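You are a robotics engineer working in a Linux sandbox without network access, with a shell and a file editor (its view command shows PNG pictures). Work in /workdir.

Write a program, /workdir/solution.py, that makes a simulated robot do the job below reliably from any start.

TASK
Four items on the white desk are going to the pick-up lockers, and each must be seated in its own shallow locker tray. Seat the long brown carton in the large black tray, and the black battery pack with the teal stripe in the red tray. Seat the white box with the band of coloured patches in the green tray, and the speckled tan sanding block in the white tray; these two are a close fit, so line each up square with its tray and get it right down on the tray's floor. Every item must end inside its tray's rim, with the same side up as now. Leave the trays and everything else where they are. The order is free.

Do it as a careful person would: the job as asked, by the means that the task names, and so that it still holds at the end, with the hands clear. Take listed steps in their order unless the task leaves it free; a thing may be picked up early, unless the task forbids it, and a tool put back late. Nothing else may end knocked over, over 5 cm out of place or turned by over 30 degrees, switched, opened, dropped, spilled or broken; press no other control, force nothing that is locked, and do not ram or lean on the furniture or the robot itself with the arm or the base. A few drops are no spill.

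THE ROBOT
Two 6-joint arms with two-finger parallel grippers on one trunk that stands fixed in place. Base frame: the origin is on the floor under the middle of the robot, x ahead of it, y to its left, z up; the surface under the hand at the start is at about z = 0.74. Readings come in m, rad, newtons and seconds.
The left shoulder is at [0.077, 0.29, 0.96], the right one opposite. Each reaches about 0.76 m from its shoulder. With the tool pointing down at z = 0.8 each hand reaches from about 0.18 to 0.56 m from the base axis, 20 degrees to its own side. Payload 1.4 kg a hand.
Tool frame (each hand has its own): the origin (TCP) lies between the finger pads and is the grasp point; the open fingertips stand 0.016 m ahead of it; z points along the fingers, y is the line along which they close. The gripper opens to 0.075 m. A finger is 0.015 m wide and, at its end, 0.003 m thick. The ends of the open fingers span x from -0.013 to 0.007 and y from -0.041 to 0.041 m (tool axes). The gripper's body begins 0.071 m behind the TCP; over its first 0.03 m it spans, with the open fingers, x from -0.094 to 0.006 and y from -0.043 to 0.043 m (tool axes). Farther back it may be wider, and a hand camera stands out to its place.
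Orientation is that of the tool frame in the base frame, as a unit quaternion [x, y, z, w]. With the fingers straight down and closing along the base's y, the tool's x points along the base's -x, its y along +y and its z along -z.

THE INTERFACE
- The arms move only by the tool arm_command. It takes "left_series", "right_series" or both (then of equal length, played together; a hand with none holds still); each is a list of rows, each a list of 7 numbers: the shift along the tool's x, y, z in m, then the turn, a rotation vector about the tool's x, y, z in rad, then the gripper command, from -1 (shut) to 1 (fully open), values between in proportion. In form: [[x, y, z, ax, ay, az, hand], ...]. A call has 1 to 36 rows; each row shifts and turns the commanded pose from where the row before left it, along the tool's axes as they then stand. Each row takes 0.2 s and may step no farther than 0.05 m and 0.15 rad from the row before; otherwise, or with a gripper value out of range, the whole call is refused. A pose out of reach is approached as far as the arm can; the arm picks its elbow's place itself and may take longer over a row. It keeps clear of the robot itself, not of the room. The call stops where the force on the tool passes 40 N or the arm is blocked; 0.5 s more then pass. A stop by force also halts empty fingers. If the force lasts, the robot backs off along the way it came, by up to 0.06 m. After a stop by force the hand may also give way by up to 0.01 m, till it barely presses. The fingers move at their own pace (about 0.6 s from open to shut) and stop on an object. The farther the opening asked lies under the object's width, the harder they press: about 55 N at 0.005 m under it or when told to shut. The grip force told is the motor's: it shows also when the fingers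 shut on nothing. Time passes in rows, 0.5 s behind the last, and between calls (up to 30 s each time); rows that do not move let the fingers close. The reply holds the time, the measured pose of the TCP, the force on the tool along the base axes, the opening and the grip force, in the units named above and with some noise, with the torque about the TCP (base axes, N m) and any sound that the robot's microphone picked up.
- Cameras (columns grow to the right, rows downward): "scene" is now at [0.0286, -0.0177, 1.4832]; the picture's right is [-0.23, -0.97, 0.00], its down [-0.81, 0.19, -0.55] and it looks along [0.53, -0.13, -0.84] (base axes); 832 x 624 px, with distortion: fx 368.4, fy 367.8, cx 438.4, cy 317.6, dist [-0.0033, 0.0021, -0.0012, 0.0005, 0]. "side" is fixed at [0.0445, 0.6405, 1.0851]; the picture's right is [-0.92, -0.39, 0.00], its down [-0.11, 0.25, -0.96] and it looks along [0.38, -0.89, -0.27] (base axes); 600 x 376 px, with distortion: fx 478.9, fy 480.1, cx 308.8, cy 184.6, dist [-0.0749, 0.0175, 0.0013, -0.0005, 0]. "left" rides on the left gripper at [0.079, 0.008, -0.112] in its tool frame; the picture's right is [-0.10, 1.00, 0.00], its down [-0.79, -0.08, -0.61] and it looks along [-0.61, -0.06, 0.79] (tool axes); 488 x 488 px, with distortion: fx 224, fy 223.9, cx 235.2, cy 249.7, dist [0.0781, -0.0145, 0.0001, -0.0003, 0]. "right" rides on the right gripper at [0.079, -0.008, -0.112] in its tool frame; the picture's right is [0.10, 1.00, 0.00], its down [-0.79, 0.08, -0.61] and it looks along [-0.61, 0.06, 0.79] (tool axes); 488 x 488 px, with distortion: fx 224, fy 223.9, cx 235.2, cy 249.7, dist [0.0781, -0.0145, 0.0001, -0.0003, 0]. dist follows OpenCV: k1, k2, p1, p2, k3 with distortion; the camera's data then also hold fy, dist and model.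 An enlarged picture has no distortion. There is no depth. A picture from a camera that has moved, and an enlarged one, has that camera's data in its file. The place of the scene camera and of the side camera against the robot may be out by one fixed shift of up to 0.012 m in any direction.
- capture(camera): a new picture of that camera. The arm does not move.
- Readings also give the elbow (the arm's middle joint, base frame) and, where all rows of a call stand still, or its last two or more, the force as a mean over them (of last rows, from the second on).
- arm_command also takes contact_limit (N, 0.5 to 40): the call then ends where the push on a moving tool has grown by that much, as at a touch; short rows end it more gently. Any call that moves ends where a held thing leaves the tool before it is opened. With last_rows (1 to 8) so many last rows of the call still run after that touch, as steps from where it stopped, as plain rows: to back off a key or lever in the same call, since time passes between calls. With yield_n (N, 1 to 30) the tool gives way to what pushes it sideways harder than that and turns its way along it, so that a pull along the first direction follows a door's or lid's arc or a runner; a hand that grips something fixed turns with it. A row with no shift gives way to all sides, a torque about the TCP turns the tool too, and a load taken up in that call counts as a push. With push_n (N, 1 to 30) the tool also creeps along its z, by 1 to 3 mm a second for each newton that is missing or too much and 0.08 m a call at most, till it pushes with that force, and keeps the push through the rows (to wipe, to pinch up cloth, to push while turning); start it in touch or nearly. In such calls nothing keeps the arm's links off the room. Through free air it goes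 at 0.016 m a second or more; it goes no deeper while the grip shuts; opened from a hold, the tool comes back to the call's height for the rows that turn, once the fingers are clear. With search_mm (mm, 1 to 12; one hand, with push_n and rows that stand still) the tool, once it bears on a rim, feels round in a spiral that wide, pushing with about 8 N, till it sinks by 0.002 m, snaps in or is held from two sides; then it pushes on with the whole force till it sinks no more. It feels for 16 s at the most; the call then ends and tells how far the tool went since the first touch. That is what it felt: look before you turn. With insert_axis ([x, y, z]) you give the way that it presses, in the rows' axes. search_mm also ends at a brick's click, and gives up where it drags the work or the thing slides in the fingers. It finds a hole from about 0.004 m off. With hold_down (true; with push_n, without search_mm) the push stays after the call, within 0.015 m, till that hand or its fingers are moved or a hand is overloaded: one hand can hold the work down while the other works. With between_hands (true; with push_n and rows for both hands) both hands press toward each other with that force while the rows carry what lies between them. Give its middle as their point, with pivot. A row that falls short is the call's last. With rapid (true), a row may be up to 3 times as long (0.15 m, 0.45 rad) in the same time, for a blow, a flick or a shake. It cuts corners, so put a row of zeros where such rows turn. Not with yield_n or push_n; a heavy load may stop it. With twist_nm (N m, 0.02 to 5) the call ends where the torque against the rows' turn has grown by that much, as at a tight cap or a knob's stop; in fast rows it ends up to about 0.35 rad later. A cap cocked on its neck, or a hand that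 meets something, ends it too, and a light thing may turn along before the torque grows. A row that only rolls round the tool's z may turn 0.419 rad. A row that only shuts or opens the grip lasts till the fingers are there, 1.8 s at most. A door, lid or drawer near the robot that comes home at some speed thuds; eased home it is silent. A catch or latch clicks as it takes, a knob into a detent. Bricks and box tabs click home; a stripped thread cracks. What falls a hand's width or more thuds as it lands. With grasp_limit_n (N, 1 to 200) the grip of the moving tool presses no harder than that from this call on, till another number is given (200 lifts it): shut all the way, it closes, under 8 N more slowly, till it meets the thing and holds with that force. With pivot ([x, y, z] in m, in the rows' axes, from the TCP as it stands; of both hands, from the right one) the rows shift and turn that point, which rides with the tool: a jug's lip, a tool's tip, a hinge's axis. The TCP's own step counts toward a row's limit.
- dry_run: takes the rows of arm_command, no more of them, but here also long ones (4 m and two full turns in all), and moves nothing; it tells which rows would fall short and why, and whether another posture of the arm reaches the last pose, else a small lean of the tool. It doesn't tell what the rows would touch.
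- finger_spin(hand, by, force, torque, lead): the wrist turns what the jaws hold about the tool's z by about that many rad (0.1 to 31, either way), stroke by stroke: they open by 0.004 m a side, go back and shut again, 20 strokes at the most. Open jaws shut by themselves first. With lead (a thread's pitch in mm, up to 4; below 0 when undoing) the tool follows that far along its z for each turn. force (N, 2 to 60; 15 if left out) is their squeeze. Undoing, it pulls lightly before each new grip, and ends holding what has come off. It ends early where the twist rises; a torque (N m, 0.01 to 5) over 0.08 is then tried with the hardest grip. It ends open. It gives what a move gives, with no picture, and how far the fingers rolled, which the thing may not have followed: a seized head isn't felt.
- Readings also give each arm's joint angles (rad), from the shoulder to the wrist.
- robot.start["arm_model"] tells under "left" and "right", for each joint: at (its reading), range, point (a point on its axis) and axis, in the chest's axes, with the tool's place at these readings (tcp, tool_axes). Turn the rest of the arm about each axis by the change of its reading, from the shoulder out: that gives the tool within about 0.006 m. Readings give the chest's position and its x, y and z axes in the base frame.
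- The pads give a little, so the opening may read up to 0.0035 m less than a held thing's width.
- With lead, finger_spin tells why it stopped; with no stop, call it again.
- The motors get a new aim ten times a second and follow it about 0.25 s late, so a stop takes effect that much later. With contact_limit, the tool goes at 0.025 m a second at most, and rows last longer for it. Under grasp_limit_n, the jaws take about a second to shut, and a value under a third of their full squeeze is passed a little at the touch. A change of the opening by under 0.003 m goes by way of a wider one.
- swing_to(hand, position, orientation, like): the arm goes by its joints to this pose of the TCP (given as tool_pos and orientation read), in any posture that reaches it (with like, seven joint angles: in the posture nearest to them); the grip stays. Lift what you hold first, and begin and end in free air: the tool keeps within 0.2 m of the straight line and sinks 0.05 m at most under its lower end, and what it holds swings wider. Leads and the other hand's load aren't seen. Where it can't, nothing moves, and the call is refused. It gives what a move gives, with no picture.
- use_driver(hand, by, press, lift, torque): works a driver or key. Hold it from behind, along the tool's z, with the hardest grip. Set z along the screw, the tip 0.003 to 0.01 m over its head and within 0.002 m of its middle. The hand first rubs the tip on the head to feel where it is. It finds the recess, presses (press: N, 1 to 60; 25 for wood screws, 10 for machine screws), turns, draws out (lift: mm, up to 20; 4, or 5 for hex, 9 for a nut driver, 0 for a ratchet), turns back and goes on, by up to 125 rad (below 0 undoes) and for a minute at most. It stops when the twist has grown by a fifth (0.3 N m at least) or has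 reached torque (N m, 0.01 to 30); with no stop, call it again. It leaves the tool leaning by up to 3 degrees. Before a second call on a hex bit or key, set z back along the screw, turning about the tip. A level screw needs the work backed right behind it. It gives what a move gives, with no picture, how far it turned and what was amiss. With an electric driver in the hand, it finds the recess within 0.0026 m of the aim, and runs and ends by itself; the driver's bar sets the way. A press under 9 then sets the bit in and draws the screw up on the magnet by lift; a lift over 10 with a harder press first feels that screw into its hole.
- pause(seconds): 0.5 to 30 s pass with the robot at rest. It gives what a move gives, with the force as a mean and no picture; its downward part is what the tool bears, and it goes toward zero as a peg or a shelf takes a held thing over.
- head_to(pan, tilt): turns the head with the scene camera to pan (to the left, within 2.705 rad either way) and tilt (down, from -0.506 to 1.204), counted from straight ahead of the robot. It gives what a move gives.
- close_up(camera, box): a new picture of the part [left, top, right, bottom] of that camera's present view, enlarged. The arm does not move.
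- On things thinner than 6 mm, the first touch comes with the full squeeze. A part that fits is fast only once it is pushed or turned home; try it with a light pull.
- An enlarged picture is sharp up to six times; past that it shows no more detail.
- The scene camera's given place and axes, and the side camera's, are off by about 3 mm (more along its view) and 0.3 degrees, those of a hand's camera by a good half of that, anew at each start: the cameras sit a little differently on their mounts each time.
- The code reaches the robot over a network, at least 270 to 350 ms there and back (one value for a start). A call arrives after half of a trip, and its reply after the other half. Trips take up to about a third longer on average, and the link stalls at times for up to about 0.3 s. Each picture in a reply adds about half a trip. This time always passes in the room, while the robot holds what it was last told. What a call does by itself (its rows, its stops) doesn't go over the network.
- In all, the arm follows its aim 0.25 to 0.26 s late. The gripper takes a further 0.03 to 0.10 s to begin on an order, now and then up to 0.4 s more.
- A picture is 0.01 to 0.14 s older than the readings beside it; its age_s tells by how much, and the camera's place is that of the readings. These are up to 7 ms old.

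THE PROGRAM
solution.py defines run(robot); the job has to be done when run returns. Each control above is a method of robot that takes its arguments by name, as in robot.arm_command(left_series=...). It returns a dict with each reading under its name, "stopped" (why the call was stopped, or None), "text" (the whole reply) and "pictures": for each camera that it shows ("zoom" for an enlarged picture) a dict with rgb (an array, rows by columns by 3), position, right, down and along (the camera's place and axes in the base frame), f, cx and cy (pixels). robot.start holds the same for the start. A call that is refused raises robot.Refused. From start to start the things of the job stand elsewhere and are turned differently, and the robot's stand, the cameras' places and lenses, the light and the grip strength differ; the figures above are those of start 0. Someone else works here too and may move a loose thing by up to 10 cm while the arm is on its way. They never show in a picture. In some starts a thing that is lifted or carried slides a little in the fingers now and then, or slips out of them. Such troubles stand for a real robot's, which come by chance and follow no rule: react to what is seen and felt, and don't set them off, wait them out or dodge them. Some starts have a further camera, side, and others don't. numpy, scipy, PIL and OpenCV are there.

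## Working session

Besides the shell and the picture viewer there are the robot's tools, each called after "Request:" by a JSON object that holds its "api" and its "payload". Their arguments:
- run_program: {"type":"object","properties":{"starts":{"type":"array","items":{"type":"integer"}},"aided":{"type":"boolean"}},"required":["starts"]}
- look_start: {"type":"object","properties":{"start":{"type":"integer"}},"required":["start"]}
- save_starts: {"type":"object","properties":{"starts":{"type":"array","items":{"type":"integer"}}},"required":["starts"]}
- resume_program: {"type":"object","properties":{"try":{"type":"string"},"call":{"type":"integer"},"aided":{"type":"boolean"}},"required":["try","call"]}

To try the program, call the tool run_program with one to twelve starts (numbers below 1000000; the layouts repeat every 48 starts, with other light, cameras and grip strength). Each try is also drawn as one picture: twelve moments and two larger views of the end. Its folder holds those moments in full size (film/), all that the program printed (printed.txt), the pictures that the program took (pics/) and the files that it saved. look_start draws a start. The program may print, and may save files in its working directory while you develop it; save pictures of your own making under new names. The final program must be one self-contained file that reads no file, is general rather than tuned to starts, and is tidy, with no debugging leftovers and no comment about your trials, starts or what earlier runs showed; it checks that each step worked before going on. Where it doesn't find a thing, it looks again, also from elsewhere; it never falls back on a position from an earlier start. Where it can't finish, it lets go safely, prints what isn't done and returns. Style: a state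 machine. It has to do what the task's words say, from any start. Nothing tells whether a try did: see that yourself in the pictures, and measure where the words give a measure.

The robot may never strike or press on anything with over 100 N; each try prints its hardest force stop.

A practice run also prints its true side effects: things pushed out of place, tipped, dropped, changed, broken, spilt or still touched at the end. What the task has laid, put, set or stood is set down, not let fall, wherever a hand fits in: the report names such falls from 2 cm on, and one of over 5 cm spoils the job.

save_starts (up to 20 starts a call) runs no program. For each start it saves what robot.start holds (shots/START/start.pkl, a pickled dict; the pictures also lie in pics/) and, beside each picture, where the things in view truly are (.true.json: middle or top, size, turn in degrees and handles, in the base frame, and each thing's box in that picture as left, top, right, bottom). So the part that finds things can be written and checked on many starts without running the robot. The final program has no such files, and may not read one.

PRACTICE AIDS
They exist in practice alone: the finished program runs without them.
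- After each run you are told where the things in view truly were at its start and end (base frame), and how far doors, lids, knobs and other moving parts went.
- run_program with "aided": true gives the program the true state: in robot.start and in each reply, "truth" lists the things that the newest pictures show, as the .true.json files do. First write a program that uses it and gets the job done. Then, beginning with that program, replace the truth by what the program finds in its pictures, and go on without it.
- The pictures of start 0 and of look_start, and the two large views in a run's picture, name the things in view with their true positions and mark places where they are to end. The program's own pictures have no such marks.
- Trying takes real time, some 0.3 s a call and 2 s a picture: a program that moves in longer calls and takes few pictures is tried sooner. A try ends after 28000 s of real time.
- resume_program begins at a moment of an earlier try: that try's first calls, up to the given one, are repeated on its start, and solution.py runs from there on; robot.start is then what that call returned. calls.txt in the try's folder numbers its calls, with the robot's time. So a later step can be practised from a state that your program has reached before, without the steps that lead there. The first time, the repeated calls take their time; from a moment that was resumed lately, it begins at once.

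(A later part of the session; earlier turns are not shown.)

```bash
cd /workdir; cat src/c_survey.py src/d_hand.py src/e_arm.py
```

```text
# ---------------------------------------------------------------- finding things from the head camera

class TopView:
    """A level square of the room that lies ahead of the robot along a heading, seen from above."""
    CELL = 0.002
    SIZE = 400

    def __init__(self, view, heading, height=0.0):
        self.middle = flat_pose(0, 0, heading) @ pose((0.52, -0.05, 0))
        x, y = np.meshgrid(*2 * [(np.arange(self.SIZE) - self.SIZE / 2) * self.CELL])
        self.points = apply(self.middle, np.stack([x, y, np.full_like(x, height)], axis=-1))
        self.pixels = view.project(self.points)
        self.rgb = sample(cv2.GaussianBlur(view.rgb, (0, 0), 1.0), self.pixels)

    def turned(self, image, yaw):
        half = self.SIZE / 2
        matrix = cv2.getRotationMatrix2D((half, half), np.degrees(yaw), 1.0)
        return cv2.warpAffine(image, matrix, (self.SIZE, self.SIZE), borderMode=cv2.BORDER_REPLICATE)

    def place(self, column, row, yaw):
        """The pose on the desk that belongs to a cell of the turned image."""
        cells = np.array([column - self.SIZE / 2, row - self.SIZE / 2, 0])
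        return self.middle @ pose(axes=rot(UP * yaw)) @ pose(cells * self.CELL)


def desk_corner(view, heading):
    """How clearly the desk's near left corner shows along a heading, and its pose.
    Two long edges between the pale top and the dark floor meet there."""
    top = TopView(view, heading)
    light = cv2.blur(top.rgb.min(axis=2), (3, 3))
    light = light / (light + 80)
    step = np.array([[-1, 0, 0, 0, 0, 0, 1]], np.float32)
    front_edge = cv2.blur(cv2.filter2D(light, -1, step), (1, 165), anchor=(0, 164))
    left_edge = cv2.blur(cv2.filter2D(light, -1, -step.T), (150, 1), anchor=(0, 0))
    inside = cv2.blur(light, (150, 120), anchor=(0, 119))
    before, beside = cv2.blur(light, (20, 120), anchor=(19, 119)), cv2.blur(light, (110, 15), anchor=(0, 0))
    score = np.prod(np.maximum([front_edge, left_edge, inside - before, inside - beside], 0), axis=0)
    score[:175] = 0
    _, best, _, (column, row) = cv2.minMaxLoc(cv2.GaussianBlur(score, (0, 0), 2))
    return best, top.place(column, row, 0.0)


def desk_heading(view):
    """Which way the desk lies.  The robot mostly stands square or diagonal to it; other angles must fit better."""
    return np.radians(max(range(-60, 61, 3), key=lambda degrees: desk_corner(view, np.radians(degrees))[0]
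                          / (1.6 if degrees % 45 else 1.0)))


class OutlineFinder:
    """Searches the whole desk for the outline and colour of a thing that stands flat on it."""
    YAWS = np.radians(np.arange(-90, 90, 4.0))
    KERNEL = np.array([[0.25, -0.25, -0.5, 0, 0.5, 0.25, -0.25]], np.float32)

    def __init__(self, view, desk):
        self.view, self.desk = view, desk
        self.levels = {}

    def level(self, height):
        """The top view at this height and, for each yaw, its edges across x and across y.
        Glare counts as a faint edge, since it may hide one."""
        if height not in self.levels:
            top, edges = TopView(self.view, self.desk.heading, height), []
            faint = 1.5 * sample(self.view.glare, top.pixels)
            for yaw in self.YAWS:
                image, least = top.turned(top.rgb, yaw), top.turned(faint, yaw)
                slopes = (cv2.filter2D(cv2.blur(image, (1, 7)), -1, self.KERNEL),
                          cv2.filter2D(cv2.blur(image, (7, 1)), -1, self.KERNEL.T))
                sizes = [np.maximum(cv2.transform(np.abs(slope), np.full((1, 3), 1 / 3)), least) for slope in slopes]
                edges.append([(255 * size / (size + 4)).astype(np.uint8) for size in sizes])
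            self.levels[height] = top, edges
        return self.levels[height]

    def candidates(self, name, count, taken):
        """The likeliest poses.  taken marks pixels that belong to something else."""
        view, size, is_item = self.view, SHAPES[name].size, name in TRAY_OF
        (_, foot_edges), (top, top_edges) = self.level(0.0), self.level(size[2])
        colour = np.maximum(view.colour(name), view.glare * (is_item and name in PALE))
        colour = sample(colour * (taken == 0), top.pixels)
        band = TopView(view, self.desk.heading, SHAPES[name].band).pixels
        side_colours = [cv2.dilate(sample(view.side_colour(name, axis), band), np.ones((3, 3))) for axis in (0, 1)]
        allowed = (self.desk.inset(top.points) > 0).astype(np.float32)
        halves = [int(round(side / 2 / top.CELL)) for side in size[:2]]
        cells = np.arange(top.SIZE, dtype=np.float32) - top.SIZE / 2
        ranked = []
        for yaw, upper, lower in zip(self.YAWS, top_edges, foot_edges):
            eye = apply(inverse(top.middle), view.camera[:3, 3]) @ rot(UP * yaw) / top.CELL
            outline, outline_length, sides, sides_length = 0, 0, 0, 1e-3
            for axis in (0, 1):
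                span = 2 * halves[1 - axis] - 7
                lines = [cv2.blur(image.astype(np.float32), (1, span) if axis == 0 else (span, 1))
                         for image in (upper[axis], lower[axis], top.turned(side_colours[axis], yaw))]
                for sign in (-1, 1):
                    faces_eye = np.expand_dims(sign * (eye[axis] - cells) > halves[axis] + 40, axis).astype(np.float32)
                    upper_line, lower_line, side = (np.roll(line, -sign * halves[axis], 1 - axis) for line in lines)
                    outline = outline + upper_line + lower_line * faces_eye
                    outline_length = outline_length + faces_eye + 1
                    sides, sides_length = sides + side * faces_eye, sides_length + faces_eye
            fill = cv2.blur(top.turned(colour, yaw), (2 * halves[0] - 3, 2 * halves[1] - 3))
            if is_item:
                fill = np.minimum(fill, 0.25 + sides / sides_length)
            score = outline / outline_length * np.minimum(1, 1.3 * fill) * top.turned(allowed, yaw)
            for _ in range(3):
                _, best, _, (column, row) = cv2.minMaxLoc(score)
                ranked.append((best, top.place(column, row, yaw)))
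                cv2.circle(score, (column, row), 8, 0, -1)
        chosen = []
        for _, frame in sorted(ranked, key=lambda entry: -entry[0]):
            gaps = (gap(frame, other) for other in chosen)
            if len(chosen) < count and all(shift > 0.008 or abs(fold(turn)) > 0.2 for shift, turn in gaps):
                chosen.append(frame)
        return chosen


# ---------------------------------------------------------------- the gripper's shape (tool axes)

FULL_OPENING = 0.075
FINGER_FRONT = 0.007
# Cuts across a finger: their z, the x of the slanted back edge, and the finger's thickness.
FINGER_SECTIONS = ((0.016, -0.010, 0.003), (0.006, -0.021, 0.005), (-0.008, -0.036, 0.010),
                   (-0.024, -0.053, 0.020), (-0.036, -0.066, 0.032), (-0.066, -0.094, 0.034))


def finger_outline(opening, side):
    return np.array([[(x, side * (opening / 2 + y), z) for x in (back, FINGER_FRONT) for y in (0, thickness)]
                     for z, back, thickness in FINGER_SECTIONS])


def hand_spheres(opening):
    """Rows of x, y, z and radius that outline the fingers, the gripper's body and its camera."""
    fingers = np.vstack([finger_outline(opening, side).reshape(-1, 3) for side in (-1, 1)])
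    body = [(x, y, -0.09, 0.02) for x in (-0.076, -0.044, -0.012) for y in (-0.028, 0, 0.028)]
    rest = [(-0.044, 0, -0.13, 0.038), (-0.044, 0, -0.166, 0.04), (0.04, 0, -0.125, 0.01), (0.088, 0, -0.123, 0.02)]
    return np.vstack([np.c_[fingers, np.zeros(len(fingers))], body, rest])


def hide(view, hulls, angle=0.02):
    """Marks the part of a hand camera's view that some convex bodies cover, and an angle round them."""
    mask, margin = np.zeros_like(view.hidden), 2 * int(view.focal * angle) + 1
    for hull in hulls:
        fill_hull(mask, view.project(hull, view.mount))
    view.hidden |= cv2.dilate(mask, np.ones((margin, margin), np.uint8))


def hide_palm(view):
    hide(view, [list(itertools.product((-0.094, 0.014), (-0.055, 0.055), (-0.062, -0.10)))])


def hide_fingers(view, opening):
    outlines = [finger_outline(opening, side) for side in (-1, 1)]
    hide(view, [np.vstack(pair) for sections in outlines for pair in zip(sections, sections[1:])])


# ---------------------------------------------------------------- the arms

class Kinematics:
    """One arm in closed form.  Joint values here are: swing, shoulder pitch from upright, elbow bend,
    wrist pitch, wrist side angle and tool roll."""
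    SHOULDER_OUT = 0.02
    UPPER_ARM = 0.264
    FOREARM = np.hypot(0.245, 0.06)
    FOREARM_RISE = np.arctan2(0.06, 0.245)
    WRIST = 0.074
    MOTOR_OUT = 0.055
    WRIST_IN_TOOL = np.array([-0.044, 0.0, -0.1664])
    LOW = np.array([-1.6, -1.50, FOREARM_RISE + 0.1, -1.53, -1.5, -2.05])
    HIGH = np.array([1.6, 2.03, 3.0, 1.53, 1.5, 2.05])

    def __init__(self, base):
        self.base = np.asarray(base, float)

    def solve(self, tools):
        """Joint values for tool poses, and by how much each pose lies within the stretched arm's reach."""
        x, z = tools[..., :3, 0], tools[..., :3, 2]
        wrist = tools[..., :3, 3] + tools[..., :3, :3] @ self.WRIST_IN_TOOL - self.base
        swing = np.arctan2(wrist[..., 1], wrist[..., 0])
        outward = np.stack([np.cos(swing), np.sin(swing), 0 * swing], axis=-1)
        sideways = np.cross(UP, outward)
        pitch = np.arctan2(-z[..., 2], np.sum(z * outward, axis=-1))
        side = np.arcsin(np.clip(np.sum(z * sideways, axis=-1), -1, 1))
        under = -np.sin(pitch)[..., None] * outward - np.cos(pitch)[..., None] * UP
        roll = np.arctan2(np.sum(np.cross(under, x) * z, axis=-1), np.sum(under * x, axis=-1))
        out = np.hypot(wrist[..., 0], wrist[..., 1]) - self.SHOULDER_OUT - self.WRIST * np.cos(pitch)
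        up = wrist[..., 2] + self.WRIST * np.sin(pitch)
        cosine = (out ** 2 + up ** 2 - self.UPPER_ARM ** 2 - self.FOREARM ** 2) / (2 * self.UPPER_ARM * self.FOREARM)
        bend = np.arccos(np.clip(cosine, -1, 1))
        shoulder = np.arctan2(out, up) - np.arctan2(self.FOREARM * np.sin(bend),
                                                    self.UPPER_ARM + self.FOREARM * np.cos(bend))
        elbow = bend + self.FOREARM_RISE
        joints = np.stack([swing, shoulder, elbow, pitch - shoulder - elbow + np.pi / 2, side, roll], axis=-1)
        return joints, self.UPPER_ARM + self.FOREARM - np.hypot(out, up)

    def play(self, joints):
        """The angle between the joints and the nearest end of their ranges; the straight elbow doesn't count."""
        return np.minimum(np.delete(joints - self.LOW, 2, axis=-1).min(axis=-1), (self.HIGH - joints).min(axis=-1))

    def links(self, joints):
        """The places of the elbow, of the wrist's pitch joint and of the motor that stands out from the wrist."""
        swing, shoulder, elbow, wrist = np.moveaxis(joints[..., :4, None], -2, 0)
        outward = np.concatenate([np.cos(swing), np.sin(swing), 0 * swing], axis=-1)

        def leaning(angle):
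            return outward * np.sin(angle) + UP * np.cos(angle)

        elbow_at = self.base + self.SHOULDER_OUT * outward + self.UPPER_ARM * leaning(shoulder)
        wrist_at = elbow_at + self.FOREARM * leaning(shoulder + elbow - self.FOREARM_RISE)
        hand = shoulder + elbow + wrist
        return elbow_at, wrist_at, wrist_at + self.WRIST * leaning(hand) + self.MOTOR_OUT * leaning(hand - np.pi / 2)

    def tool(self, joints):
        wrist = rot(UP * joints[0]) @ rot([0, joints[1:4].sum() - np.pi / 2, 0])
        axes = wrist @ rot(UP * joints[4]) @ rot([0, np.pi / 2, 0]) @ rot(UP * joints[5])
        return pose(self.links(joints)[1] + wrist[:, 0] * self.WRIST - axes @ self.WRIST_IN_TOOL, axes)


class Halted(Exception):
    """A move ended early."""


class Arm:
    """Steers one arm by its true pose, which is its reading plus the error last seen by its camera."""
    FOLDED = np.array([0.0, -0.9, 2.12, 1.13, 0.0, 0.0])
    RAISED = np.array([0.0, -0.9, 2.12, -0.5, 0.0, 0.0])
    FRICTION = np.radians([0.19, 0.68, 0.34, 0.28, 0.2, 0.21])    # how far each moving joint trails its aim
    MOST_SAG = 0.1
    MOST_FORCE = 22
    MOST_SIDE_LAG = 0.0095    # the swing bears no weight, so only a touch holds the wrist this far from its aim
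    MOST_DOWN_LAG = 0.03     # and only a touch holds the tool this far above its aim
    FULL_REACH = 0.0035    # reach to spare; as the elbow straightens, the force readings become useless
    EASY_REACH = 0.008
    CLOSE_UP = [44, 0, 444, 340]

    def __init__(self, robot, side):
        self.robot, self.side, self.reply = robot, side, robot.start
        points = np.array(robot.start["arm_model"][side]["point"]) + robot.start["chest position"]
        self.kinematics = Kinematics((*points[0, :2], points[1, 2]))
        self.mount = inverse(self.reading) @ View(robot.start["pictures"][side]).camera
        self.command, self.grip = self.reading, 1.0
        self.error, self.sag = np.zeros(6), np.zeros(6)
        self.last_seen = None    # the reading at which the camera last found the tool's true pose
        self.rest = self.FOLDED  # the joint values at which it is parked
        self.wariness = 1.0      # how much a plan counts the nearness of furniture
        self.located = self.parked = self.settled = False

    @property
    def reading(self):
        axes = Rotation.from_quat(self.reply[self.side + "_orientation"]).as_matrix()
        return pose(self.reply[self.side + "_tool_pos"], axes)

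    @property
    def tool(self):
        return nudged(self.reading, self.error)

    @property
    def opening(self):
        return self.reply[self.side + "_grip_width"]

    @property
    def bump(self):
        """The force at which a move near a thing ends.  A stretched arm's friction alone reads as much more."""
        return 20 if self.kinematics.solve(self.reading)[1] > 0.08 else 31

    def as_read(self, tools):
        """What the readings would be with the tool truly at these poses."""
        readings = np.array(tools)
        readings[..., :3, 3] -= self.error[:3]
        readings[..., :3, :3] = rot(-self.error[3:]) @ readings[..., :3, :3]
        return readings

    def solve(self, tools):
        """Joint values that bring the tool truly to these poses, and the reach to spare."""
        return self.kinematics.solve(self.as_read(tools))

    def drawn_in(self, tools, spare=EASY_REACH):
        """The poses, moved toward the shoulder where they leave less reach to spare than given."""
        tools = np.array(tools)
        for _ in range(4):
            excess = np.maximum(spare - self.solve(tools)[1], 0)
            tools[..., :3, 3] += unit((self.kinematics.base - tools[..., :3, 3]) * (1, 1, 0)) * excess[..., None]
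        return tools

    def joint_path(self, *stations):
        """Poses on straight lines through the given joint values."""
        legs = [np.linspace(start, end, 2 + int(np.abs(end - start).max() / 0.08))[1:]
                for start, end in zip(stations, stations[1:]) if start is not end]
        return [nudged(self.kinematics.tool(joints), self.error) for joints in np.vstack(legs)]

    def send(self, commands, **options):
        stations = [self.command]
        for command in commands:
            stations += between(stations[-1], command, 0.045, 0.14)
        self.settled = False
        for first in range(0, len(stations) - 1, 36):
            batch = stations[first:first + 37]
            rows = [[*offset(inverse(start) @ end, pose()).tolist(), self.grip] for start, end in zip(batch, batch[1:])]
            self.reply = self.robot.arm_command(**{self.side + "_series": rows}, **options)
            self.command = batch[-1]
            fell_short = any("out of reach" in key for key in self.reply)
            if self.reply["stopped"] or (fell_short and gap(self.command, self.reading)[0] > 0.05):
                self.command = self.reading
                raise Halted(self.reply["stopped"] or "out of reach")

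    def follow(self, path, **options):
        """Moves along true poses.  Each soft joint is aimed ahead by its sag and by its friction,
        and turns slowly under a load, so that the tool doesn't dip."""
        self.settle()
        here = self.kinematics.solve(self.reading)[0]
        lag = self.kinematics.solve(self.command)[0] - here
        self.sag = self.sag.clip(lag - self.FRICTION, lag + self.FRICTION).clip(-self.MOST_SAG, self.MOST_SAG)
        lead, commands, pace = lag - self.sag, [], 0.03 if self.grip < 0 else 0.09
        for station in self.solve(path)[0]:
            lead = np.clip(lead + self.FRICTION * (station - here) / 0.003, -self.FRICTION, self.FRICTION)
            steps = np.linspace(here, station, 2 + int(np.abs(station - here)[1:4].max() / pace))[1:]
            commands += [self.kinematics.tool(np.clip(joints + self.sag + lead, Kinematics.LOW, Kinematics.HIGH))
                         for joints in steps]
            here = station
        self.parked = False
        self.send(commands, **options)
        self.settle()
        if self.presses():
            self.relax()
            raise Halted("the arm presses on something")

    def presses(self):
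        wrist, aim = ((apply(frame, Kinematics.WRIST_IN_TOOL) - self.kinematics.base) * (1, 1, 0)
                      for frame in (self.reading, self.command))
        return (np.linalg.norm(np.cross(unit(wrist), aim)) > self.MOST_SIDE_LAG
                or self.reading[2, 3] - self.command[2, 3] > self.MOST_DOWN_LAG
                or np.linalg.norm(self.reply[self.side + "_wrist_force"]) > self.MOST_FORCE)

    def move_to(self, tool, step=0.015, **options):
        self.settle()
        self.follow(between(self.tool, self.drawn_in(tool, self.FULL_REACH), step, 4 * step), **options)

    def rise(self, height):
        self.settle()
        self.steer(self.drawn_in(shifted(self.tool, UP * height)), 0.008, 0.01, 2)

    def relax(self):
        """Aims the motors at where the tool is, so that it neither presses nor bears its load."""
        self.settle()
        self.send([self.reading])
        self.sag = np.zeros(6)

    def unjam(self):
        """A joint that was forced past its range blocks all rows; a swing upward by the joints frees it."""
        self.settle()
        joints = self.kinematics.solve(self.reading)[0]
        if self.kinematics.play(joints) < -0.005:
            joints[1] -= 0.15
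            goal = self.kinematics.tool(np.clip(joints, Kinematics.LOW + 0.1, Kinematics.HIGH - 0.1))
            self.reply = self.robot.swing_to(hand=self.side, position=goal[:3, 3].tolist(),
                                             orientation=Rotation.from_matrix(goal[:3, :3]).as_quat().tolist(),
                                             like=self.reply[self.side + "_joint angles"])
            self.command, self.settled = goal, False
            self.settle()

    def settle(self):
        """Waits until the arm stands still."""
        for _ in range(8):
            if self.settled:
                return
            before = self.reading
            self.reply = self.robot.pause(seconds=0.5)
            self.settled = np.all(gap(before, self.reading) < (0.0005, 0.004))

    def steer(self, tool, tolerance, step=0.006, rounds=3, **options):
        """Moves to a pose, and corrects by the readings until it is within the tolerance."""
        tool = self.drawn_in(tool, self.FULL_REACH)
        for _ in range(rounds):
            self.settle()
            if np.all(gap(tool, self.tool) < (tolerance, 8 * tolerance)):
                return
            self.move_to(tool, step, **options)
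            if "contact_limit" in options and self.tool[2, 3] > tool[2, 3] + 0.021:
                self.relax()
                raise Halted("the hand rests on something")

    def set_opening(self, opening, **options):
        self.grip = float(np.clip(2 * opening / FULL_OPENING - 1, -1, 1))
        self.send([self.command], **options)
        self.settle()

    def open_to(self, opening):
        """Opens the fingers.  If something stops them from outside, they give way again so as not to lift it."""
        self.set_opening(opening)
        if self.opening < opening - 0.002:
            self.set_opening(self.opening - 0.0035)

    def park(self):
        """Folds the arm straight back toward its shoulder, then swings it out of the head camera's view."""
        if not self.parked:
            self.settle()
            joints = self.solve(self.tool)[0]
            self.follow(self.joint_path(joints, np.r_[joints[0], self.FOLDED[1:]], self.FOLDED, self.rest))
            self.parked = True
            self.settle()
            if gap(self.command, self.reading)[0] > 0.008:
                self.command = self.reading

    def picture(self):
        """A view from the hand's camera, placed by the true pose of the tool."""
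        self.settle()
        self.reply = {**self.reply, **self.robot.close_up(camera=self.side, box=self.CLOSE_UP)}
        view = View(self.reply["pictures"]["zoom"], self.mount)
        view.camera = self.tool @ self.mount
        hide_palm(view)
        hide_stand(view)
        return view
```

```bash
cd /workdir; sed -n '172,206p' src/f_desk.py; sed -n '1,14p' src/g_plan.py; ./build.sh final; python -m pyflakes solution.py 2>&1 | head; awk 'length>120' solution.py | wc -l; python - <<'E'
import ast,re
s=open('solution.py').read()
t=ast.parse(s)
names=set()
for n in ast.walk(t):
    if isinstance(n,(ast.FunctionDef,ast.ClassDef)): names.add(n.name)
    if isinstance(n,ast.Assign):
        for x in n.targets:
            for y in ast.walk(x):
                if isinstance(y,ast.Name) and y.id.isupper(): names.add(y.id)
                if isinstance(y,ast.Attribute): names.add(y.attr)
for n in sorted(names):
    if len(re.findall(r'\b'+n+r'\b',s))<2: print('unused',n)
E
```

```text
        starts = [shifted(frame @ top @ turned(*tilt) @ inverse(top), rise * 0.6 * rim)
                  for tilt in ((13, 0), (-13, 0), (0, 7), (0, -7))] + [shifted(frame, rise * rim)]
        on_rim = [settle_on_edges(view, view.carrier, name, start, spread((0.005, 0.005, 0.002), 3), self.things)
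                  for start in starts]
        on_rim = [found for found in on_rim if room_in_tray(name, to_tray @ found[0], trays[0]) < 0.004]
        borne = [found for found in [(on_floor, fit)] + on_rim if self.trays_under(name, found[0])]
        return max(borne, key=lambda found: found[1].certainty) if borne else self.fit_level(view, name, frame)

    def locate_hand(self, view, expected, deviation, held):
        """Finds the hand in the map, first near the expected pose and then farther off; a pose that is farther
        off needs much more support from the picture.  held: the item in the hand, posed in the tool's axes."""
        best = self.sighting(view, expected, deviation, expected, held)
        wide = spread(0.008, 2.5)
        to_beat = best.support + 3 + 12 * np.mean(1 - deviation / wide)
        for turn in ((0, 0, 0), (0, 4, 0), (0, -4, 0), (4, 0, 0), (-4, 0, 0)):
            if best.quality > 0.48:
                break
            other = self.sighting(view, nudged(expected, spread(0.0, turn)), wide, expected, held)
            if other.support > to_beat:
                best, to_beat = other, other.support + 3
        return best

    def sighting(self, view, tool, deviation, expected, held):
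        things = without(self.things, *held)
        for scale in (1.0, 0.4):
            occluders = {name: tool @ frame for name, frame in held.items()}
            tool = seek_carrier(view, tool, deviation * scale, things, occluders)
        hand = Guess(tool, 1.5 * deviation, expected)
        guesses = {name: Guess(frame, level_spread(0.0015, 0.8) if self.is_seated(name)
                               else self.freedom(name, 0.0015, 0.8)) for name, frame in things.items()}
        fit_edges(view, hand, guesses, occluders)
        things = {name: guess.pose for name, guess in guesses.items()}
        camera, everything = hand.pose @ view.mount, {**things, **occluders}
        fits = {name: match(view, camera, name, frame, everything) for name, frame in things.items()}
        return Sighting(hand.pose, things, fits)


# ---------------------------------------------------------------- choosing grasps and paths

STRAIGHT_DOWN = pose(axes=np.diag([-1.0, 1.0, -1.0]))
END_FOR_END = turned(yaw=180)
HOVER = 0.075
MOTOR_RADIUS = 0.042
FOREARM_RADII = (0.04, 0.044, 0.048, 0.053, 0.06, 0.064, 0.069, 0.076, 0.076)    # from the wrist to the elbow
STAND_MARGIN = 0.008    # by its readings, the robot keeps the hand's camera this far from its own table


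def grasps_of(name):
    """Poses of the tool in an item's frame, and how poor each is.  The fingers close across the item,
1896 solution.py
python3.13: No module named pyflakes
0
unused __len__
unused __post_init__
```

```bash
cd /workdir; cp solution.py final_032.py
```

```text
(no output)
```

Request:
{"api": "run_program", "payload": {"starts": [280,281,282,283,284,285,286,287,288,289]}}

```text
start 280: the program ran to its end; ended at 581 s after 360 calls; force stops 0; side effects: none; picture: runs/032_start280/film.png
truly, at the start (base frame, m): small carton middle [0.445, -0.075, 0.766], turned 2.0 degrees; scrap tray top [0.472, -0.2, 0.744], turned 176.0 degrees; box of colour swatches middle [0.56, 0.045, 0.762], turned 0.0 degrees; pass tray top [0.412, 0.026, 0.744], turned 8.0 degrees; sanding block middle [0.58, 0.153, 0.755], turned 74.0 degrees; bearing tray top [0.433, 0.134, 0.744], turned -2.0 degrees; battery pack middle [0.722, 0.137, 0.765], turned 92.0 degrees; reject tray top [0.684, -0.02, 0.744], turned -102.0 degrees; bearing tray middle [0.433, 0.134, 0.748], turned -2.0 degrees; scrap tray middle [0.472, -0.2, 0.75], turned 176.0 degrees; pass tray middle [0.412, 0.026, 0.748], turned 8.0 degrees; printed feather ornament middle [0.517, 0.327, 0.804], turned -30.0 degrees; computer mouse middle [0.565, 0.4, 0.763], turned -65.0 degrees; hair spray can cap middle [0.535, 0.5, 0.963], turned -82.0 degrees; hair spray can middle [0.535, 0.5, 0.855], turned -82.0 degrees; reject tray middle [0.684, -0.02, 0.748], turned -102.0 degrees
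truly, at the end (base frame, m): small carton middle [0.473, -0.2, 0.77], turned -4.0 degrees; scrap tray top [0.472, -0.2, 0.744], turned 176.0 degrees; box of colour swatches middle [0.411, 0.025, 0.766], turned 8.0 degrees; pass tray top [0.412, 0.026, 0.744], turned 8.0 degrees; sanding block middle [0.439, 0.133, 0.759], turned -3.0 degrees; bearing tray top [0.44, 0.137, 0.744], turned -2.0 degrees; battery pack middle [0.676, -0.021, 0.769], turned 165.0 degrees; reject tray top [0.683, -0.02, 0.744], turned -102.0 degrees; left tent flap middle [0.411, -0.577, 1.138], turned to 0.0 degrees (shut 0.0, open 88.0); hair spray can cap middle [0.535, 0.5, 0.963], turned -82.0 degrees; printed feather ornament middle [0.517, 0.327, 0.804], turned -30.0 degrees; bearing tray middle [0.44, 0.137, 0.748], turned -2.0 degrees; scrap tray middle [0.472, -0.2, 0.75], turned 176.0 degrees; hair spray can middle [0.535, 0.5, 0.855], turned -82.0 degrees
truly, parts that move: left tent flap turns from 0 (shut) to 88 (open) degrees: 0 at the start, 0 to 0 on the way, 0 at the end; left tent hem turns from 0 (shut) to 88 (open) degrees: 0 at the start, 0 to 0 on the way, 0 at the end; table lamp switch turns from -19 (shut) to 19 (open) degrees: 19 at the start, 19 to 19 on the way, 19 at the end; computer tower power button slides from 0 (shut) to 3 (open) mm: -0 at the start, -0 to -0 on the way, -0 at the end
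All four items are seated.

start 281: the program ran to its end; ended at 629 s after 389 calls; force stops 0; side effects: none; picture: runs/032_start281/film.png
truly, at the start (base frame, m): small carton middle [0.468, -0.102, 0.766], turned -170.0 degrees; scrap tray top [0.441, -0.233, 0.744], turned -2.0 degrees; box of colour swatches middle [0.56, -0.005, 0.762], turned 0.0 degrees; pass tray top [0.42, -0.005, 0.744], turned 0.0 degrees; sanding block middle [0.56, 0.076, 0.755], turned -8.0 degrees; bearing tray top [0.42, 0.095, 0.744], turned 0.0 degrees; battery pack middle [0.676, 0.064, 0.765], turned 16.0 degrees; reject tray top [0.671, -0.197, 0.744], turned 105.0 degrees; scrap tray middle [0.441, -0.233, 0.75], turned -2.0 degrees; bearing tray middle [0.42, 0.095, 0.748], turned 0.0 degrees; pass tray middle [0.42, -0.005, 0.748], turned 0.0 degrees; printed feather ornament middle [0.517, 0.277, 0.804], turned -30.0 degrees; reject tray middle [0.671, -0.197, 0.748], turned 105.0 degrees; computer mouse middle [0.565, 0.35, 0.763], turned -65.0 degrees; hair spray can cap middle [0.535, 0.45, 0.963], turned -82.0 degrees; hair spray can middle [0.535, 0.45, 0.855], turned -82.0 degrees
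truly, at the end (base frame, m): small carton middle [0.445, -0.232, 0.77], turned 178.0 degrees; scrap tray top [0.441, -0.233, 0.744], turned -2.0 degrees; box of colour swatches middle [0.418, -0.007, 0.766], turned -1.0 degrees; pass tray top [0.42, -0.005, 0.744], turned 0.0 degrees; sanding block middle [0.421, 0.094, 0.759], turned 0.0 degrees; bearing tray top [0.421, 0.095, 0.744], turned 0.0 degrees; battery pack middle [0.655, -0.198, 0.769], turned 14.0 degrees; reject tray top [0.664, -0.199, 0.744], turned 104.0 degrees; hair spray can cap middle [0.535, 0.45, 0.963], turned -82.0 degrees; left tent flap middle [0.411, -0.627, 1.138], turned to 0.0 degrees (shut 0.0, open 88.0); scrap tray middle [0.441, -0.233, 0.75], turned -2.0 degrees; printed feather ornament middle [0.517, 0.277, 0.804], turned -30.0 degrees; hair spray can middle [0.535, 0.45, 0.855], turned -82.0 degrees; bearing tray middle [0.421, 0.095, 0.748], turned 0.0 degrees
truly, parts that move: left tent flap turns from 0 (shut) to 88 (open) degrees: 0 at the start, 0 to 0 on the way, 0 at the end; left tent left zip slides from 0 (shut) to 637 (open) mm: 0 at the start, 0 to 0 on the way, 0 at the end; table lamp switch turns from -19 (shut) to 19 (open) degrees: 19 at the start, 19 to 19 on the way, 19 at the end; computer tower power button slides from 0 (shut) to 3 (open) mm: -0 at the start, -0 to -0 on the way, -0 at the end; left tent hem turns from 0 (shut) to 88 (open) degrees: 0 at the start, 0 to 0 on the way, 0 at the end
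All four items are seated.

start 282: the program ran to its end; ended at 609 s after 386 calls; force stops 0; side effects: none; picture: runs/032_start282/film.png
truly, at the start (base frame, m): small carton middle [0.418, -0.131, 0.766], turned 177.0 degrees; scrap tray top [0.426, -0.283, 0.744], turned 1.0 degrees; box of colour swatches middle [0.51, -0.005, 0.762], turned 0.0 degrees; pass tray top [0.37, -0.005, 0.744], turned 0.0 degrees; sanding block middle [0.52, 0.1, 0.755], turned 0.0 degrees; bearing tray top [0.37, 0.095, 0.744], turned 0.0 degrees; battery pack middle [0.658, 0.038, 0.765], turned -142.0 degrees; reject tray top [0.633, -0.125, 0.744], turned -122.0 degrees; bearing tray middle [0.37, 0.095, 0.748], turned 0.0 degrees; pass tray middle [0.37, -0.005, 0.748], turned 0.0 degrees; printed feather ornament middle [0.467, 0.277, 0.804], turned -30.0 degrees; scrap tray middle [0.426, -0.283, 0.75], turned 1.0 degrees; computer mouse middle [0.515, 0.35, 0.763], turned -65.0 degrees; hair spray can cap middle [0.485, 0.45, 0.963], turned -82.0 degrees; hair spray can middle [0.485, 0.45, 0.855], turned -82.0 degrees; reject tray middle [0.633, -0.125, 0.748], turned -122.0 degrees
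truly, at the end (base frame, m): small carton middle [0.424, -0.277, 0.77], turned -179.0 degrees; scrap tray top [0.426, -0.283, 0.744], turned 1.0 degrees; box of colour swatches middle [0.37, -0.005, 0.766], turned 0.0 degrees; pass tray top [0.37, -0.005, 0.744], turned 0.0 degrees; sanding block middle [0.369, 0.097, 0.759], turned 0.0 degrees; bearing tray top [0.371, 0.095, 0.744], turned 0.0 degrees; battery pack middle [0.633, -0.124, 0.769], turned -34.0 degrees; reject tray top [0.633, -0.125, 0.744], turned -122.0 degrees; hair spray can cap middle [0.485, 0.45, 0.963], turned -82.0 degrees; left tent flap middle [0.361, -0.627, 1.138], turned to 0.0 degrees (shut 0.0, open 88.0); printed feather ornament middle [0.467, 0.277, 0.804], turned -30.0 degrees; hair spray can middle [0.485, 0.45, 0.855], turned -82.0 degrees; scrap tray middle [0.426, -0.283, 0.75], turned 1.0 degrees; bearing tray middle [0.371, 0.095, 0.748], turned 0.0 degrees; computer mouse middle [0.515, 0.35, 0.763], turned -65.0 degrees
truly, parts that move: left tent flap turns from 0 (shut) to 88 (open) degrees: 0 at the start, 0 to 0 on the way, 0 at the end; table lamp switch turns from -19 (shut) to 19 (open) degrees: 19 at the start, 19 to 19 on the way, 19 at the end; left tent hem turns from 0 (shut) to 88 (open) degrees: 0 at the start, 0 to 0 on the way, 0 at the end
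All four items are seated.

start 283: the program ran to its end; ended at 508 s after 286 calls; force stops 0; side effects: none; picture: runs/032_start283/film.png
truly, at the start (base frame, m): small carton middle [0.281, -0.353, 0.766], turned -39.0 degrees; scrap tray top [0.219, -0.445, 0.744], turned -45.0 degrees; box of colour swatches middle [0.436, -0.325, 0.762], turned 82.0 degrees; pass tray top [0.349, -0.229, 0.744], turned 137.0 degrees; sanding block middle [0.6, -0.303, 0.755], turned -47.0 degrees; bearing tray top [0.426, -0.141, 0.744], turned 155.0 degrees; battery pack middle [0.533, -0.499, 0.765], turned -48.0 degrees; reject tray top [0.395, -0.541, 0.744], turned -106.0 degrees; scrap tray middle [0.219, -0.445, 0.75], turned -45.0 degrees; reject tray middle [0.395, -0.541, 0.748], turned -106.0 degrees; bearing tray middle [0.426, -0.141, 0.748], turned 155.0 degrees; pass tray middle [0.349, -0.229, 0.748], turned 137.0 degrees; printed feather ornament middle [0.632, -0.099, 0.804], turned -75.0 degrees; filament spool middle [0.559, -0.753, 1.043], turned 140.0 degrees; filament spool middle [0.577, -0.768, 0.905], turned -34.0 degrees; filament spool middle [0.559, -0.75, 1.109], turned -35.0 degrees
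truly, at the end (base frame, m): small carton middle [0.238, -0.437, 0.77], turned -49.0 degrees; box of colour swatches middle [0.35, -0.228, 0.766], turned -43.0 degrees; pass tray top [0.349, -0.229, 0.744], turned 137.0 degrees; sanding block middle [0.43, -0.142, 0.759], turned -25.0 degrees; bearing tray top [0.431, -0.137, 0.744], turned 156.0 degrees; battery pack middle [0.396, -0.541, 0.769], turned 164.0 degrees; reject tray top [0.395, -0.541, 0.744], turned -106.0 degrees
truly, parts that move: left tent left zip slides from 0 (shut) to 637 (open) mm: 0 at the start, 0 to 0 on the way, 0 at the end; table lamp switch turns from -19 (shut) to 19 (open) degrees: 19 at the start, 19 to 19 on the way, 19 at the end; computer tower power button slides from 0 (shut) to 3 (open) mm: -0 at the start, -0 to -0 on the way, -0 at the end; left tent hem turns from 0 (shut) to 88 (open) degrees: 0 at the start, 0 to 0 on the way, 0 at the end
All four items are seated.

start 284: the program ran to its end; ended at 511 s after 310 calls; force stops 0; side effects: none; picture: runs/032_start284/film.png
truly, at the start (base frame, m): small carton middle [0.441, -0.08, 0.766], turned -13.0 degrees; scrap tray top [0.363, -0.234, 0.744], turned 169.0 degrees; box of colour swatches middle [0.462, 0.052, 0.762], turned 26.0 degrees; pass tray top [0.32, 0.045, 0.744], turned 0.0 degrees; sanding block middle [0.47, 0.15, 0.755], turned 0.0 degrees; bearing tray top [0.332, 0.167, 0.744], turned -4.0 degrees; battery pack middle [0.614, 0.105, 0.765], turned -25.0 degrees; reject tray top [0.622, -0.109, 0.744], turned 116.0 degrees; scrap tray middle [0.363, -0.234, 0.75], turned 169.0 degrees; bearing tray middle [0.332, 0.167, 0.748], turned -4.0 degrees; pass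 tray middle [0.32, 0.045, 0.748], turned 0.0 degrees; printed feather ornament middle [0.417, 0.327, 0.804], turned -30.0 degrees; reject tray middle [0.622, -0.109, 0.748], turned 116.0 degrees; computer mouse middle [0.465, 0.4, 0.763], turned -65.0 degrees; hair spray can cap middle [0.435, 0.5, 0.963], turned -82.0 degrees; hair spray can middle [0.435, 0.5, 0.855], turned -82.0 degrees
truly, at the end (base frame, m): small carton middle [0.364, -0.227, 0.77], turned -11.0 degrees; scrap tray top [0.363, -0.234, 0.744], turned 169.0 degrees; box of colour swatches middle [0.318, 0.045, 0.766], turned 0.0 degrees; pass tray top [0.32, 0.045, 0.744], turned 0.0 degrees; sanding block middle [0.332, 0.168, 0.759], turned -4.0 degrees; bearing tray top [0.334, 0.167, 0.744], turned -4.0 degrees; battery pack middle [0.618, -0.11, 0.769], turned -146.0 degrees; reject tray top [0.622, -0.109, 0.744], turned 116.0 degrees; left tent flap middle [0.311, -0.577, 1.138], turned to 0.0 degrees (shut 0.0, open 88.0); hair spray can cap middle [0.435, 0.5, 0.963], turned -82.0 degrees; printed feather ornament middle [0.417, 0.327, 0.804], turned -30.0 degrees; scrap tray middle [0.363, -0.234, 0.75], turned 169.0 degrees; hair spray can middle [0.435, 0.5, 0.855], turned -82.0 degrees; bearing tray middle [0.334, 0.167, 0.748], turned -4.0 degrees; left tent hem middle [0.311, -0.578, 0.78], turned to 0.0 degrees (shut 0.0, open 88.0); computer mouse middle [0.465, 0.4, 0.763], turned -65.0 degrees
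truly, parts that move: left tent flap turns from 0 (shut) to 88 (open) degrees: 0 at the start, 0 to 0 on the way, 0 at the end; left tent hem turns from 0 (shut) to 88 (open) degrees: 0 at the start, 0 to 0 on the way, 0 at the end; table lamp switch turns from -19 (shut) to 19 (open) degrees: 19 at the start, 19 to 19 on the way, 19 at the end
All four items are seated.

start 285: the program ran to its end; ended at 647 s after 426 calls; force stops 0; side effects: none; picture: runs/032_start285/film.png
truly, at the start (base frame, m): small carton middle [0.468, -0.017, 0.766], turned -15.0 degrees; scrap tray top [0.485, -0.16, 0.744], turned -169.0 degrees; box of colour swatches middle [0.57, 0.096, 0.762], turned 163.0 degrees; pass tray top [0.42, 0.095, 0.744], turned 0.0 degrees; sanding block middle [0.639, 0.216, 0.755], turned 3.0 degrees; bearing tray top [0.42, 0.195, 0.744], turned 0.0 degrees; battery pack middle [0.746, 0.117, 0.765], turned -96.0 degrees; reject tray top [0.686, -0.062, 0.744], turned 61.0 degrees; scrap tray middle [0.485, -0.16, 0.75], turned -169.0 degrees; bearing tray middle [0.42, 0.195, 0.748], turned 0.0 degrees; pass tray middle [0.42, 0.095, 0.748], turned 0.0 degrees; printed feather ornament middle [0.517, 0.377, 0.804], turned -30.0 degrees; reject tray middle [0.686, -0.062, 0.748], turned 61.0 degrees
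truly, at the end (base frame, m): small carton middle [0.486, -0.16, 0.77], turned 11.0 degrees; scrap tray top [0.485, -0.16, 0.744], turned -169.0 degrees; box of colour swatches middle [0.419, 0.093, 0.766], turned 180.0 degrees; pass tray top [0.42, 0.095, 0.744], turned 0.0 degrees; sanding block middle [0.418, 0.197, 0.759], turned 1.0 degrees; bearing tray top [0.42, 0.195, 0.744], turned 1.0 degrees; battery pack middle [0.676, -0.065, 0.769], turned -33.0 degrees; reject tray top [0.685, -0.062, 0.744], turned 61.0 degrees; left tent flap middle [0.411, -0.527, 1.138], turned to 0.0 degrees (shut 0.0, open 88.0); bearing tray middle [0.42, 0.195, 0.748], turned 1.0 degrees; printed feather ornament middle [0.517, 0.377, 0.804], turned -30.0 degrees; hair spray can cap middle [0.535, 0.55, 0.963], turned -82.0 degrees; left tent hem middle [0.411, -0.528, 0.78], turned to 0.0 degrees (shut 0.0, open 88.0); pass tray middle [0.42, 0.095, 0.748], turned 0.0 degrees; scrap tray middle [0.485, -0.16, 0.75], turned -169.0 degrees
truly, parts that move: left tent flap turns from 0 (shut) to 88 (open) degrees: 0 at the start, 0 to 0 on the way, 0 at the end; left tent hem turns from 0 (shut) to 88 (open) degrees: 0 at the start, 0 to 0 on the way, 0 at the end; table lamp switch turns from -19 (shut) to 19 (open) degrees: 19 at the start, 19 to 19 on the way, 19 at the end; computer tower power button slides from 0 (shut) to 3 (open) mm: -0 at the start, -0 to -0 on the way, -0 at the end
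All four items are seated.

start 286: the program ran to its end; ended at 966 s after 547 calls; force stops 0; side effects: none; picture: runs/032_start286/film.png
truly, at the start (base frame, m): small carton middle [0.336, -0.041, 0.766], turned 177.0 degrees; scrap tray top [0.432, -0.243, 0.744], turned 2.0 degrees; box of colour swatches middle [0.472, -0.087, 0.762], turned -79.0 degrees; pass tray top [0.32, 0.045, 0.744], turned 0.0 degrees; sanding block middle [0.482, 0.165, 0.755], turned 14.0 degrees; bearing tray top [0.32, 0.145, 0.744], turned 0.0 degrees; battery pack middle [0.647, 0.086, 0.765], turned -7.0 degrees; reject tray top [0.602, -0.076, 0.744], turned -45.0 degrees; bearing tray middle [0.32, 0.145, 0.748], turned 0.0 degrees; pass tray middle [0.32, 0.045, 0.748], turned 0.0 degrees; scrap tray middle [0.432, -0.243, 0.75], turned 2.0 degrees; printed feather ornament middle [0.417, 0.327, 0.804], turned -30.0 degrees; reject tray middle [0.602, -0.076, 0.748], turned -45.0 degrees; computer mouse middle [0.465, 0.4, 0.763], turned -65.0 degrees; hair spray can cap middle [0.435, 0.5, 0.963], turned -82.0 degrees; hair spray can middle [0.435, 0.5, 0.855], turned -82.0 degrees
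truly, at the end (base frame, m): small carton middle [0.435, -0.227, 0.77], turned -1.0 degrees; scrap tray top [0.432, -0.243, 0.744], turned 2.0 degrees; box of colour swatches middle [0.319, 0.045, 0.766], turned 0.0 degrees; pass tray top [0.32, 0.045, 0.744], turned 0.0 degrees; sanding block middle [0.321, 0.146, 0.759], turned 0.0 degrees; bearing tray top [0.321, 0.145, 0.744], turned 0.0 degrees; battery pack middle [0.6, -0.074, 0.769], turned 45.0 degrees; reject tray top [0.602, -0.076, 0.744], turned -45.0 degrees; left tent flap middle [0.311, -0.577, 1.138], turned to 0.0 degrees (shut 0.0, open 88.0); hair spray can cap middle [0.435, 0.5, 0.963], turned -82.0 degrees; printed feather ornament middle [0.417, 0.327, 0.804], turned -30.0 degrees; bearing tray middle [0.321, 0.145, 0.748], turned 0.0 degrees; hair spray can middle [0.435, 0.5, 0.855], turned -82.0 degrees; scrap tray middle [0.432, -0.243, 0.75], turned 2.0 degrees; computer mouse middle [0.465, 0.4, 0.763], turned -65.0 degrees; left tent hem middle [0.311, -0.578, 0.78], turned to 0.0 degrees (shut 0.0, open 88.0)
truly, parts that move: left tent flap turns from 0 (shut) to 88 (open) degrees: 0 at the start, 0 to 0 on the way, 0 at the end; left tent hem turns from 0 (shut) to 88 (open) degrees: 0 at the start, 0 to 0 on the way, 0 at the end; table lamp switch turns from -19 (shut) to 19 (open) degrees: 19 at the start, 19 to 19 on the way, 19 at the end
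All four items are seated.

start 287: the program ran to its end; ended at 610 s after 371 calls; force stops 0; side effects: none; picture: runs/032_start287/film.png
truly, at the start (base frame, m): small carton middle [0.412, -0.162, 0.766], turned -3.0 degrees; scrap tray top [0.457, -0.294, 0.744], turned -3.0 degrees; box of colour swatches middle [0.547, -0.026, 0.762], turned 173.0 degrees; pass tray top [0.392, -0.018, 0.744], turned 99.0 degrees; sanding block middle [0.567, 0.121, 0.755], turned 178.0 degrees; bearing tray top [0.433, 0.11, 0.744], turned 5.0 degrees; battery pack middle [0.695, -0.043, 0.765], turned 61.0 degrees; reject tray top [0.683, -0.192, 0.744], turned -129.0 degrees; scrap tray middle [0.457, -0.294, 0.75], turned -3.0 degrees; pass tray middle [0.392, -0.018, 0.748], turned 99.0 degrees; bearing tray middle [0.433, 0.11, 0.748], turned 5.0 degrees; reject tray middle [0.683, -0.192, 0.748], turned -129.0 degrees; printed feather ornament middle [0.517, 0.277, 0.804], turned -30.0 degrees; left tent hem middle [0.411, -0.628, 0.78], turned to 0.0 degrees (shut 0.0, open 88.0); left tent flap middle [0.411, -0.627, 1.138], turned to 0.0 degrees (shut 0.0, open 88.0)
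truly, at the end (base frame, m): small carton middle [0.456, -0.287, 0.77], turned -4.0 degrees; scrap tray top [0.457, -0.294, 0.744], turned -3.0 degrees; box of colour swatches middle [0.393, -0.017, 0.766], turned -81.0 degrees; pass tray top [0.392, -0.018, 0.744], turned 99.0 degrees; sanding block middle [0.437, 0.109, 0.759], turned -175.0 degrees; bearing tray top [0.436, 0.11, 0.744], turned 5.0 degrees; battery pack middle [0.678, -0.187, 0.769], turned 141.0 degrees; reject tray top [0.683, -0.192, 0.744], turned -129.0 degrees; hair spray can cap middle [0.535, 0.45, 0.963], turned -82.0 degrees; left tent flap middle [0.411, -0.627, 1.138], turned to 0.0 degrees (shut 0.0, open 88.0); left tent left zip middle [0.401, -0.408, 1.413], slid to 0.0 (shut 0.0, open 0.637); printed feather ornament middle [0.517, 0.277, 0.804], turned -30.0 degrees; scrap tray middle [0.457, -0.294, 0.75], turned -3.0 degrees; hair spray can middle [0.535, 0.45, 0.855], turned -82.0 degrees; bearing tray middle [0.436, 0.11, 0.748], turned 5.0 degrees
truly, parts that move: left tent hem turns from 0 (shut) to 88 (open) degrees: 0 at the start, 0 to 0 on the way, 0 at the end; left tent flap turns from 0 (shut) to 88 (open) degrees: 0 at the start, 0 to 0 on the way, 0 at the end; computer tower power button slides from 0 (shut) to 3 (open) mm: -0 at the start, -0 to -0 on the way, -0 at the end; table lamp switch turns from -19 (shut) to 19 (open) degrees: 19 at the start, 19 to 19 on the way, 19 at the end; left tent left zip slides from 0 (shut) to 637 (open) mm: 0 at the start, 0 to 0 on the way, 0 at the end
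All four items are seated.

start 288: the program ran to its end; ended at 487 s after 292 calls; force stops 0; side effects: none; picture: runs/032_start288/film.png
truly, at the start (base frame, m): small carton middle [0.398, -0.114, 0.766], turned 172.0 degrees; scrap tray top [0.372, -0.279, 0.744], turned -177.0 degrees; box of colour swatches middle [0.46, -0.005, 0.762], turned 0.0 degrees; pass tray top [0.32, -0.005, 0.744], turned 0.0 degrees; sanding block middle [0.497, 0.089, 0.755], turned -19.0 degrees; bearing tray top [0.32, 0.095, 0.744], turned 0.0 degrees; battery pack middle [0.627, 0.047, 0.765], turned -83.0 degrees; reject tray top [0.575, -0.229, 0.744], turned 163.0 degrees; bearing tray middle [0.32, 0.095, 0.748], turned 0.0 degrees; pass tray middle [0.32, -0.005, 0.748], turned 0.0 degrees; scrap tray middle [0.372, -0.279, 0.75], turned -177.0 degrees; printed feather ornament middle [0.417, 0.277, 0.804], turned -30.0 degrees; reject tray middle [0.575, -0.229, 0.748], turned 163.0 degrees; computer mouse middle [0.465, 0.35, 0.763], turned -65.0 degrees; hair spray can cap middle [0.435, 0.45, 0.963], turned -82.0 degrees; hair spray can middle [0.435, 0.45, 0.855], turned -82.0 degrees
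truly, at the end (base frame, m): small carton middle [0.373, -0.273, 0.77], turned -178.0 degrees; scrap tray top [0.372, -0.279, 0.744], turned -177.0 degrees; box of colour swatches middle [0.32, -0.005, 0.766], turned 0.0 degrees; pass tray top [0.32, -0.005, 0.744], turned 0.0 degrees; sanding block middle [0.32, 0.095, 0.759], turned 1.0 degrees; bearing tray top [0.32, 0.095, 0.744], turned 0.0 degrees; battery pack middle [0.574, -0.228, 0.769], turned -107.0 degrees; reject tray top [0.575, -0.229, 0.744], turned 163.0 degrees; hair spray can cap middle [0.435, 0.45, 0.963], turned -82.0 degrees; printed feather ornament middle [0.417, 0.277, 0.804], turned -30.0 degrees; hair spray can middle [0.435, 0.45, 0.855], turned -82.0 degrees; left tent flap middle [0.311, -0.627, 1.138], turned to 0.0 degrees (shut 0.0, open 88.0); scrap tray middle [0.372, -0.279, 0.75], turned -177.0 degrees; bearing tray middle [0.32, 0.095, 0.748], turned 0.0 degrees; computer mouse middle [0.465, 0.35, 0.763], turned -65.0 degrees; padded mailer middle [0.511, 0.528, 0.843], turned -38.0 degrees
truly, parts that move: left tent flap turns from 0 (shut) to 88 (open) degrees: 0 at the start, 0 to 0 on the way, 0 at the end; table lamp switch turns from -19 (shut) to 19 (open) degrees: 19 at the start, 19 to 19 on the way, 19 at the end; left tent hem turns from 0 (shut) to 88 (open) degrees: 0 at the start, 0 to 0 on the way, 0 at the end
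All four items are seated.

start 289: the program ran to its end; ended at 470 s after 282 calls; force stops 0; side effects: none; picture: runs/032_start289/film.png
truly, at the start (base frame, m): small carton middle [0.423, -0.088, 0.766], turned -173.0 degrees; scrap tray top [0.539, -0.211, 0.744], turned 175.0 degrees; box of colour swatches middle [0.562, 0.065, 0.762], turned -172.0 degrees; pass tray top [0.37, 0.045, 0.744], turned 0.0 degrees; sanding block middle [0.522, 0.166, 0.755], turned 174.0 degrees; bearing tray top [0.37, 0.145, 0.744], turned 0.0 degrees; battery pack middle [0.691, 0.04, 0.765], turned -82.0 degrees; reject tray top [0.57, -0.07, 0.744], turned -90.0 degrees; bearing tray middle [0.37, 0.145, 0.748], turned 0.0 degrees; pass tray middle [0.37, 0.045, 0.748], turned 0.0 degrees; scrap tray middle [0.539, -0.211, 0.75], turned 175.0 degrees; printed feather ornament middle [0.467, 0.327, 0.804], turned -30.0 degrees; reject tray middle [0.57, -0.07, 0.748], turned -90.0 degrees; computer mouse middle [0.515, 0.4, 0.763], turned -65.0 degrees; hair spray can middle [0.485, 0.5, 0.855], turned -82.0 degrees; left tent hem middle [0.361, -0.578, 0.78], turned to 0.0 degrees (shut 0.0, open 88.0)
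truly, at the end (base frame, m): small carton middle [0.539, -0.211, 0.77], turned 176.0 degrees; scrap tray top [0.539, -0.211, 0.744], turned 175.0 degrees; box of colour swatches middle [0.368, 0.044, 0.766], turned -180.0 degrees; pass tray top [0.37, 0.045, 0.744], turned 0.0 degrees; sanding block middle [0.37, 0.145, 0.759], turned -180.0 degrees; bearing tray top [0.37, 0.145, 0.744], turned 0.0 degrees; battery pack middle [0.564, -0.069, 0.769], turned -177.0 degrees; reject tray top [0.57, -0.07, 0.744], turned -90.0 degrees; left tent flap middle [0.361, -0.577, 1.138], turned to 0.0 degrees (shut 0.0, open 88.0); hair spray can cap middle [0.485, 0.5, 0.963], turned -82.0 degrees; printed feather ornament middle [0.467, 0.327, 0.804], turned -30.0 degrees; bearing tray middle [0.37, 0.145, 0.748], turned 0.0 degrees; hair spray can middle [0.485, 0.5, 0.855], turned -82.0 degrees; left tent hem middle [0.361, -0.578, 0.78], turned to 0.0 degrees (shut 0.0, open 88.0); pass tray middle [0.37, 0.045, 0.748], turned 0.0 degrees; computer mouse middle [0.515, 0.4, 0.763], turned -65.0 degrees
truly, parts that move: left tent hem turns from 0 (shut) to 88 (open) degrees: 0 at the start, 0 to 0 on the way, 0 at the end; left tent flap turns from 0 (shut) to 88 (open) degrees: 0 at the start, 0 to 0 on the way, 0 at the end; table lamp switch turns from -19 (shut) to 19 (open) degrees: 19 at the start, 19 to 19 on the way, 19 at the end; computer tower power button slides from 0 (shut) to 3 (open) mm: -0 at the start, -0 to -0 on the way, -0 at the end
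All four items are seated.
```

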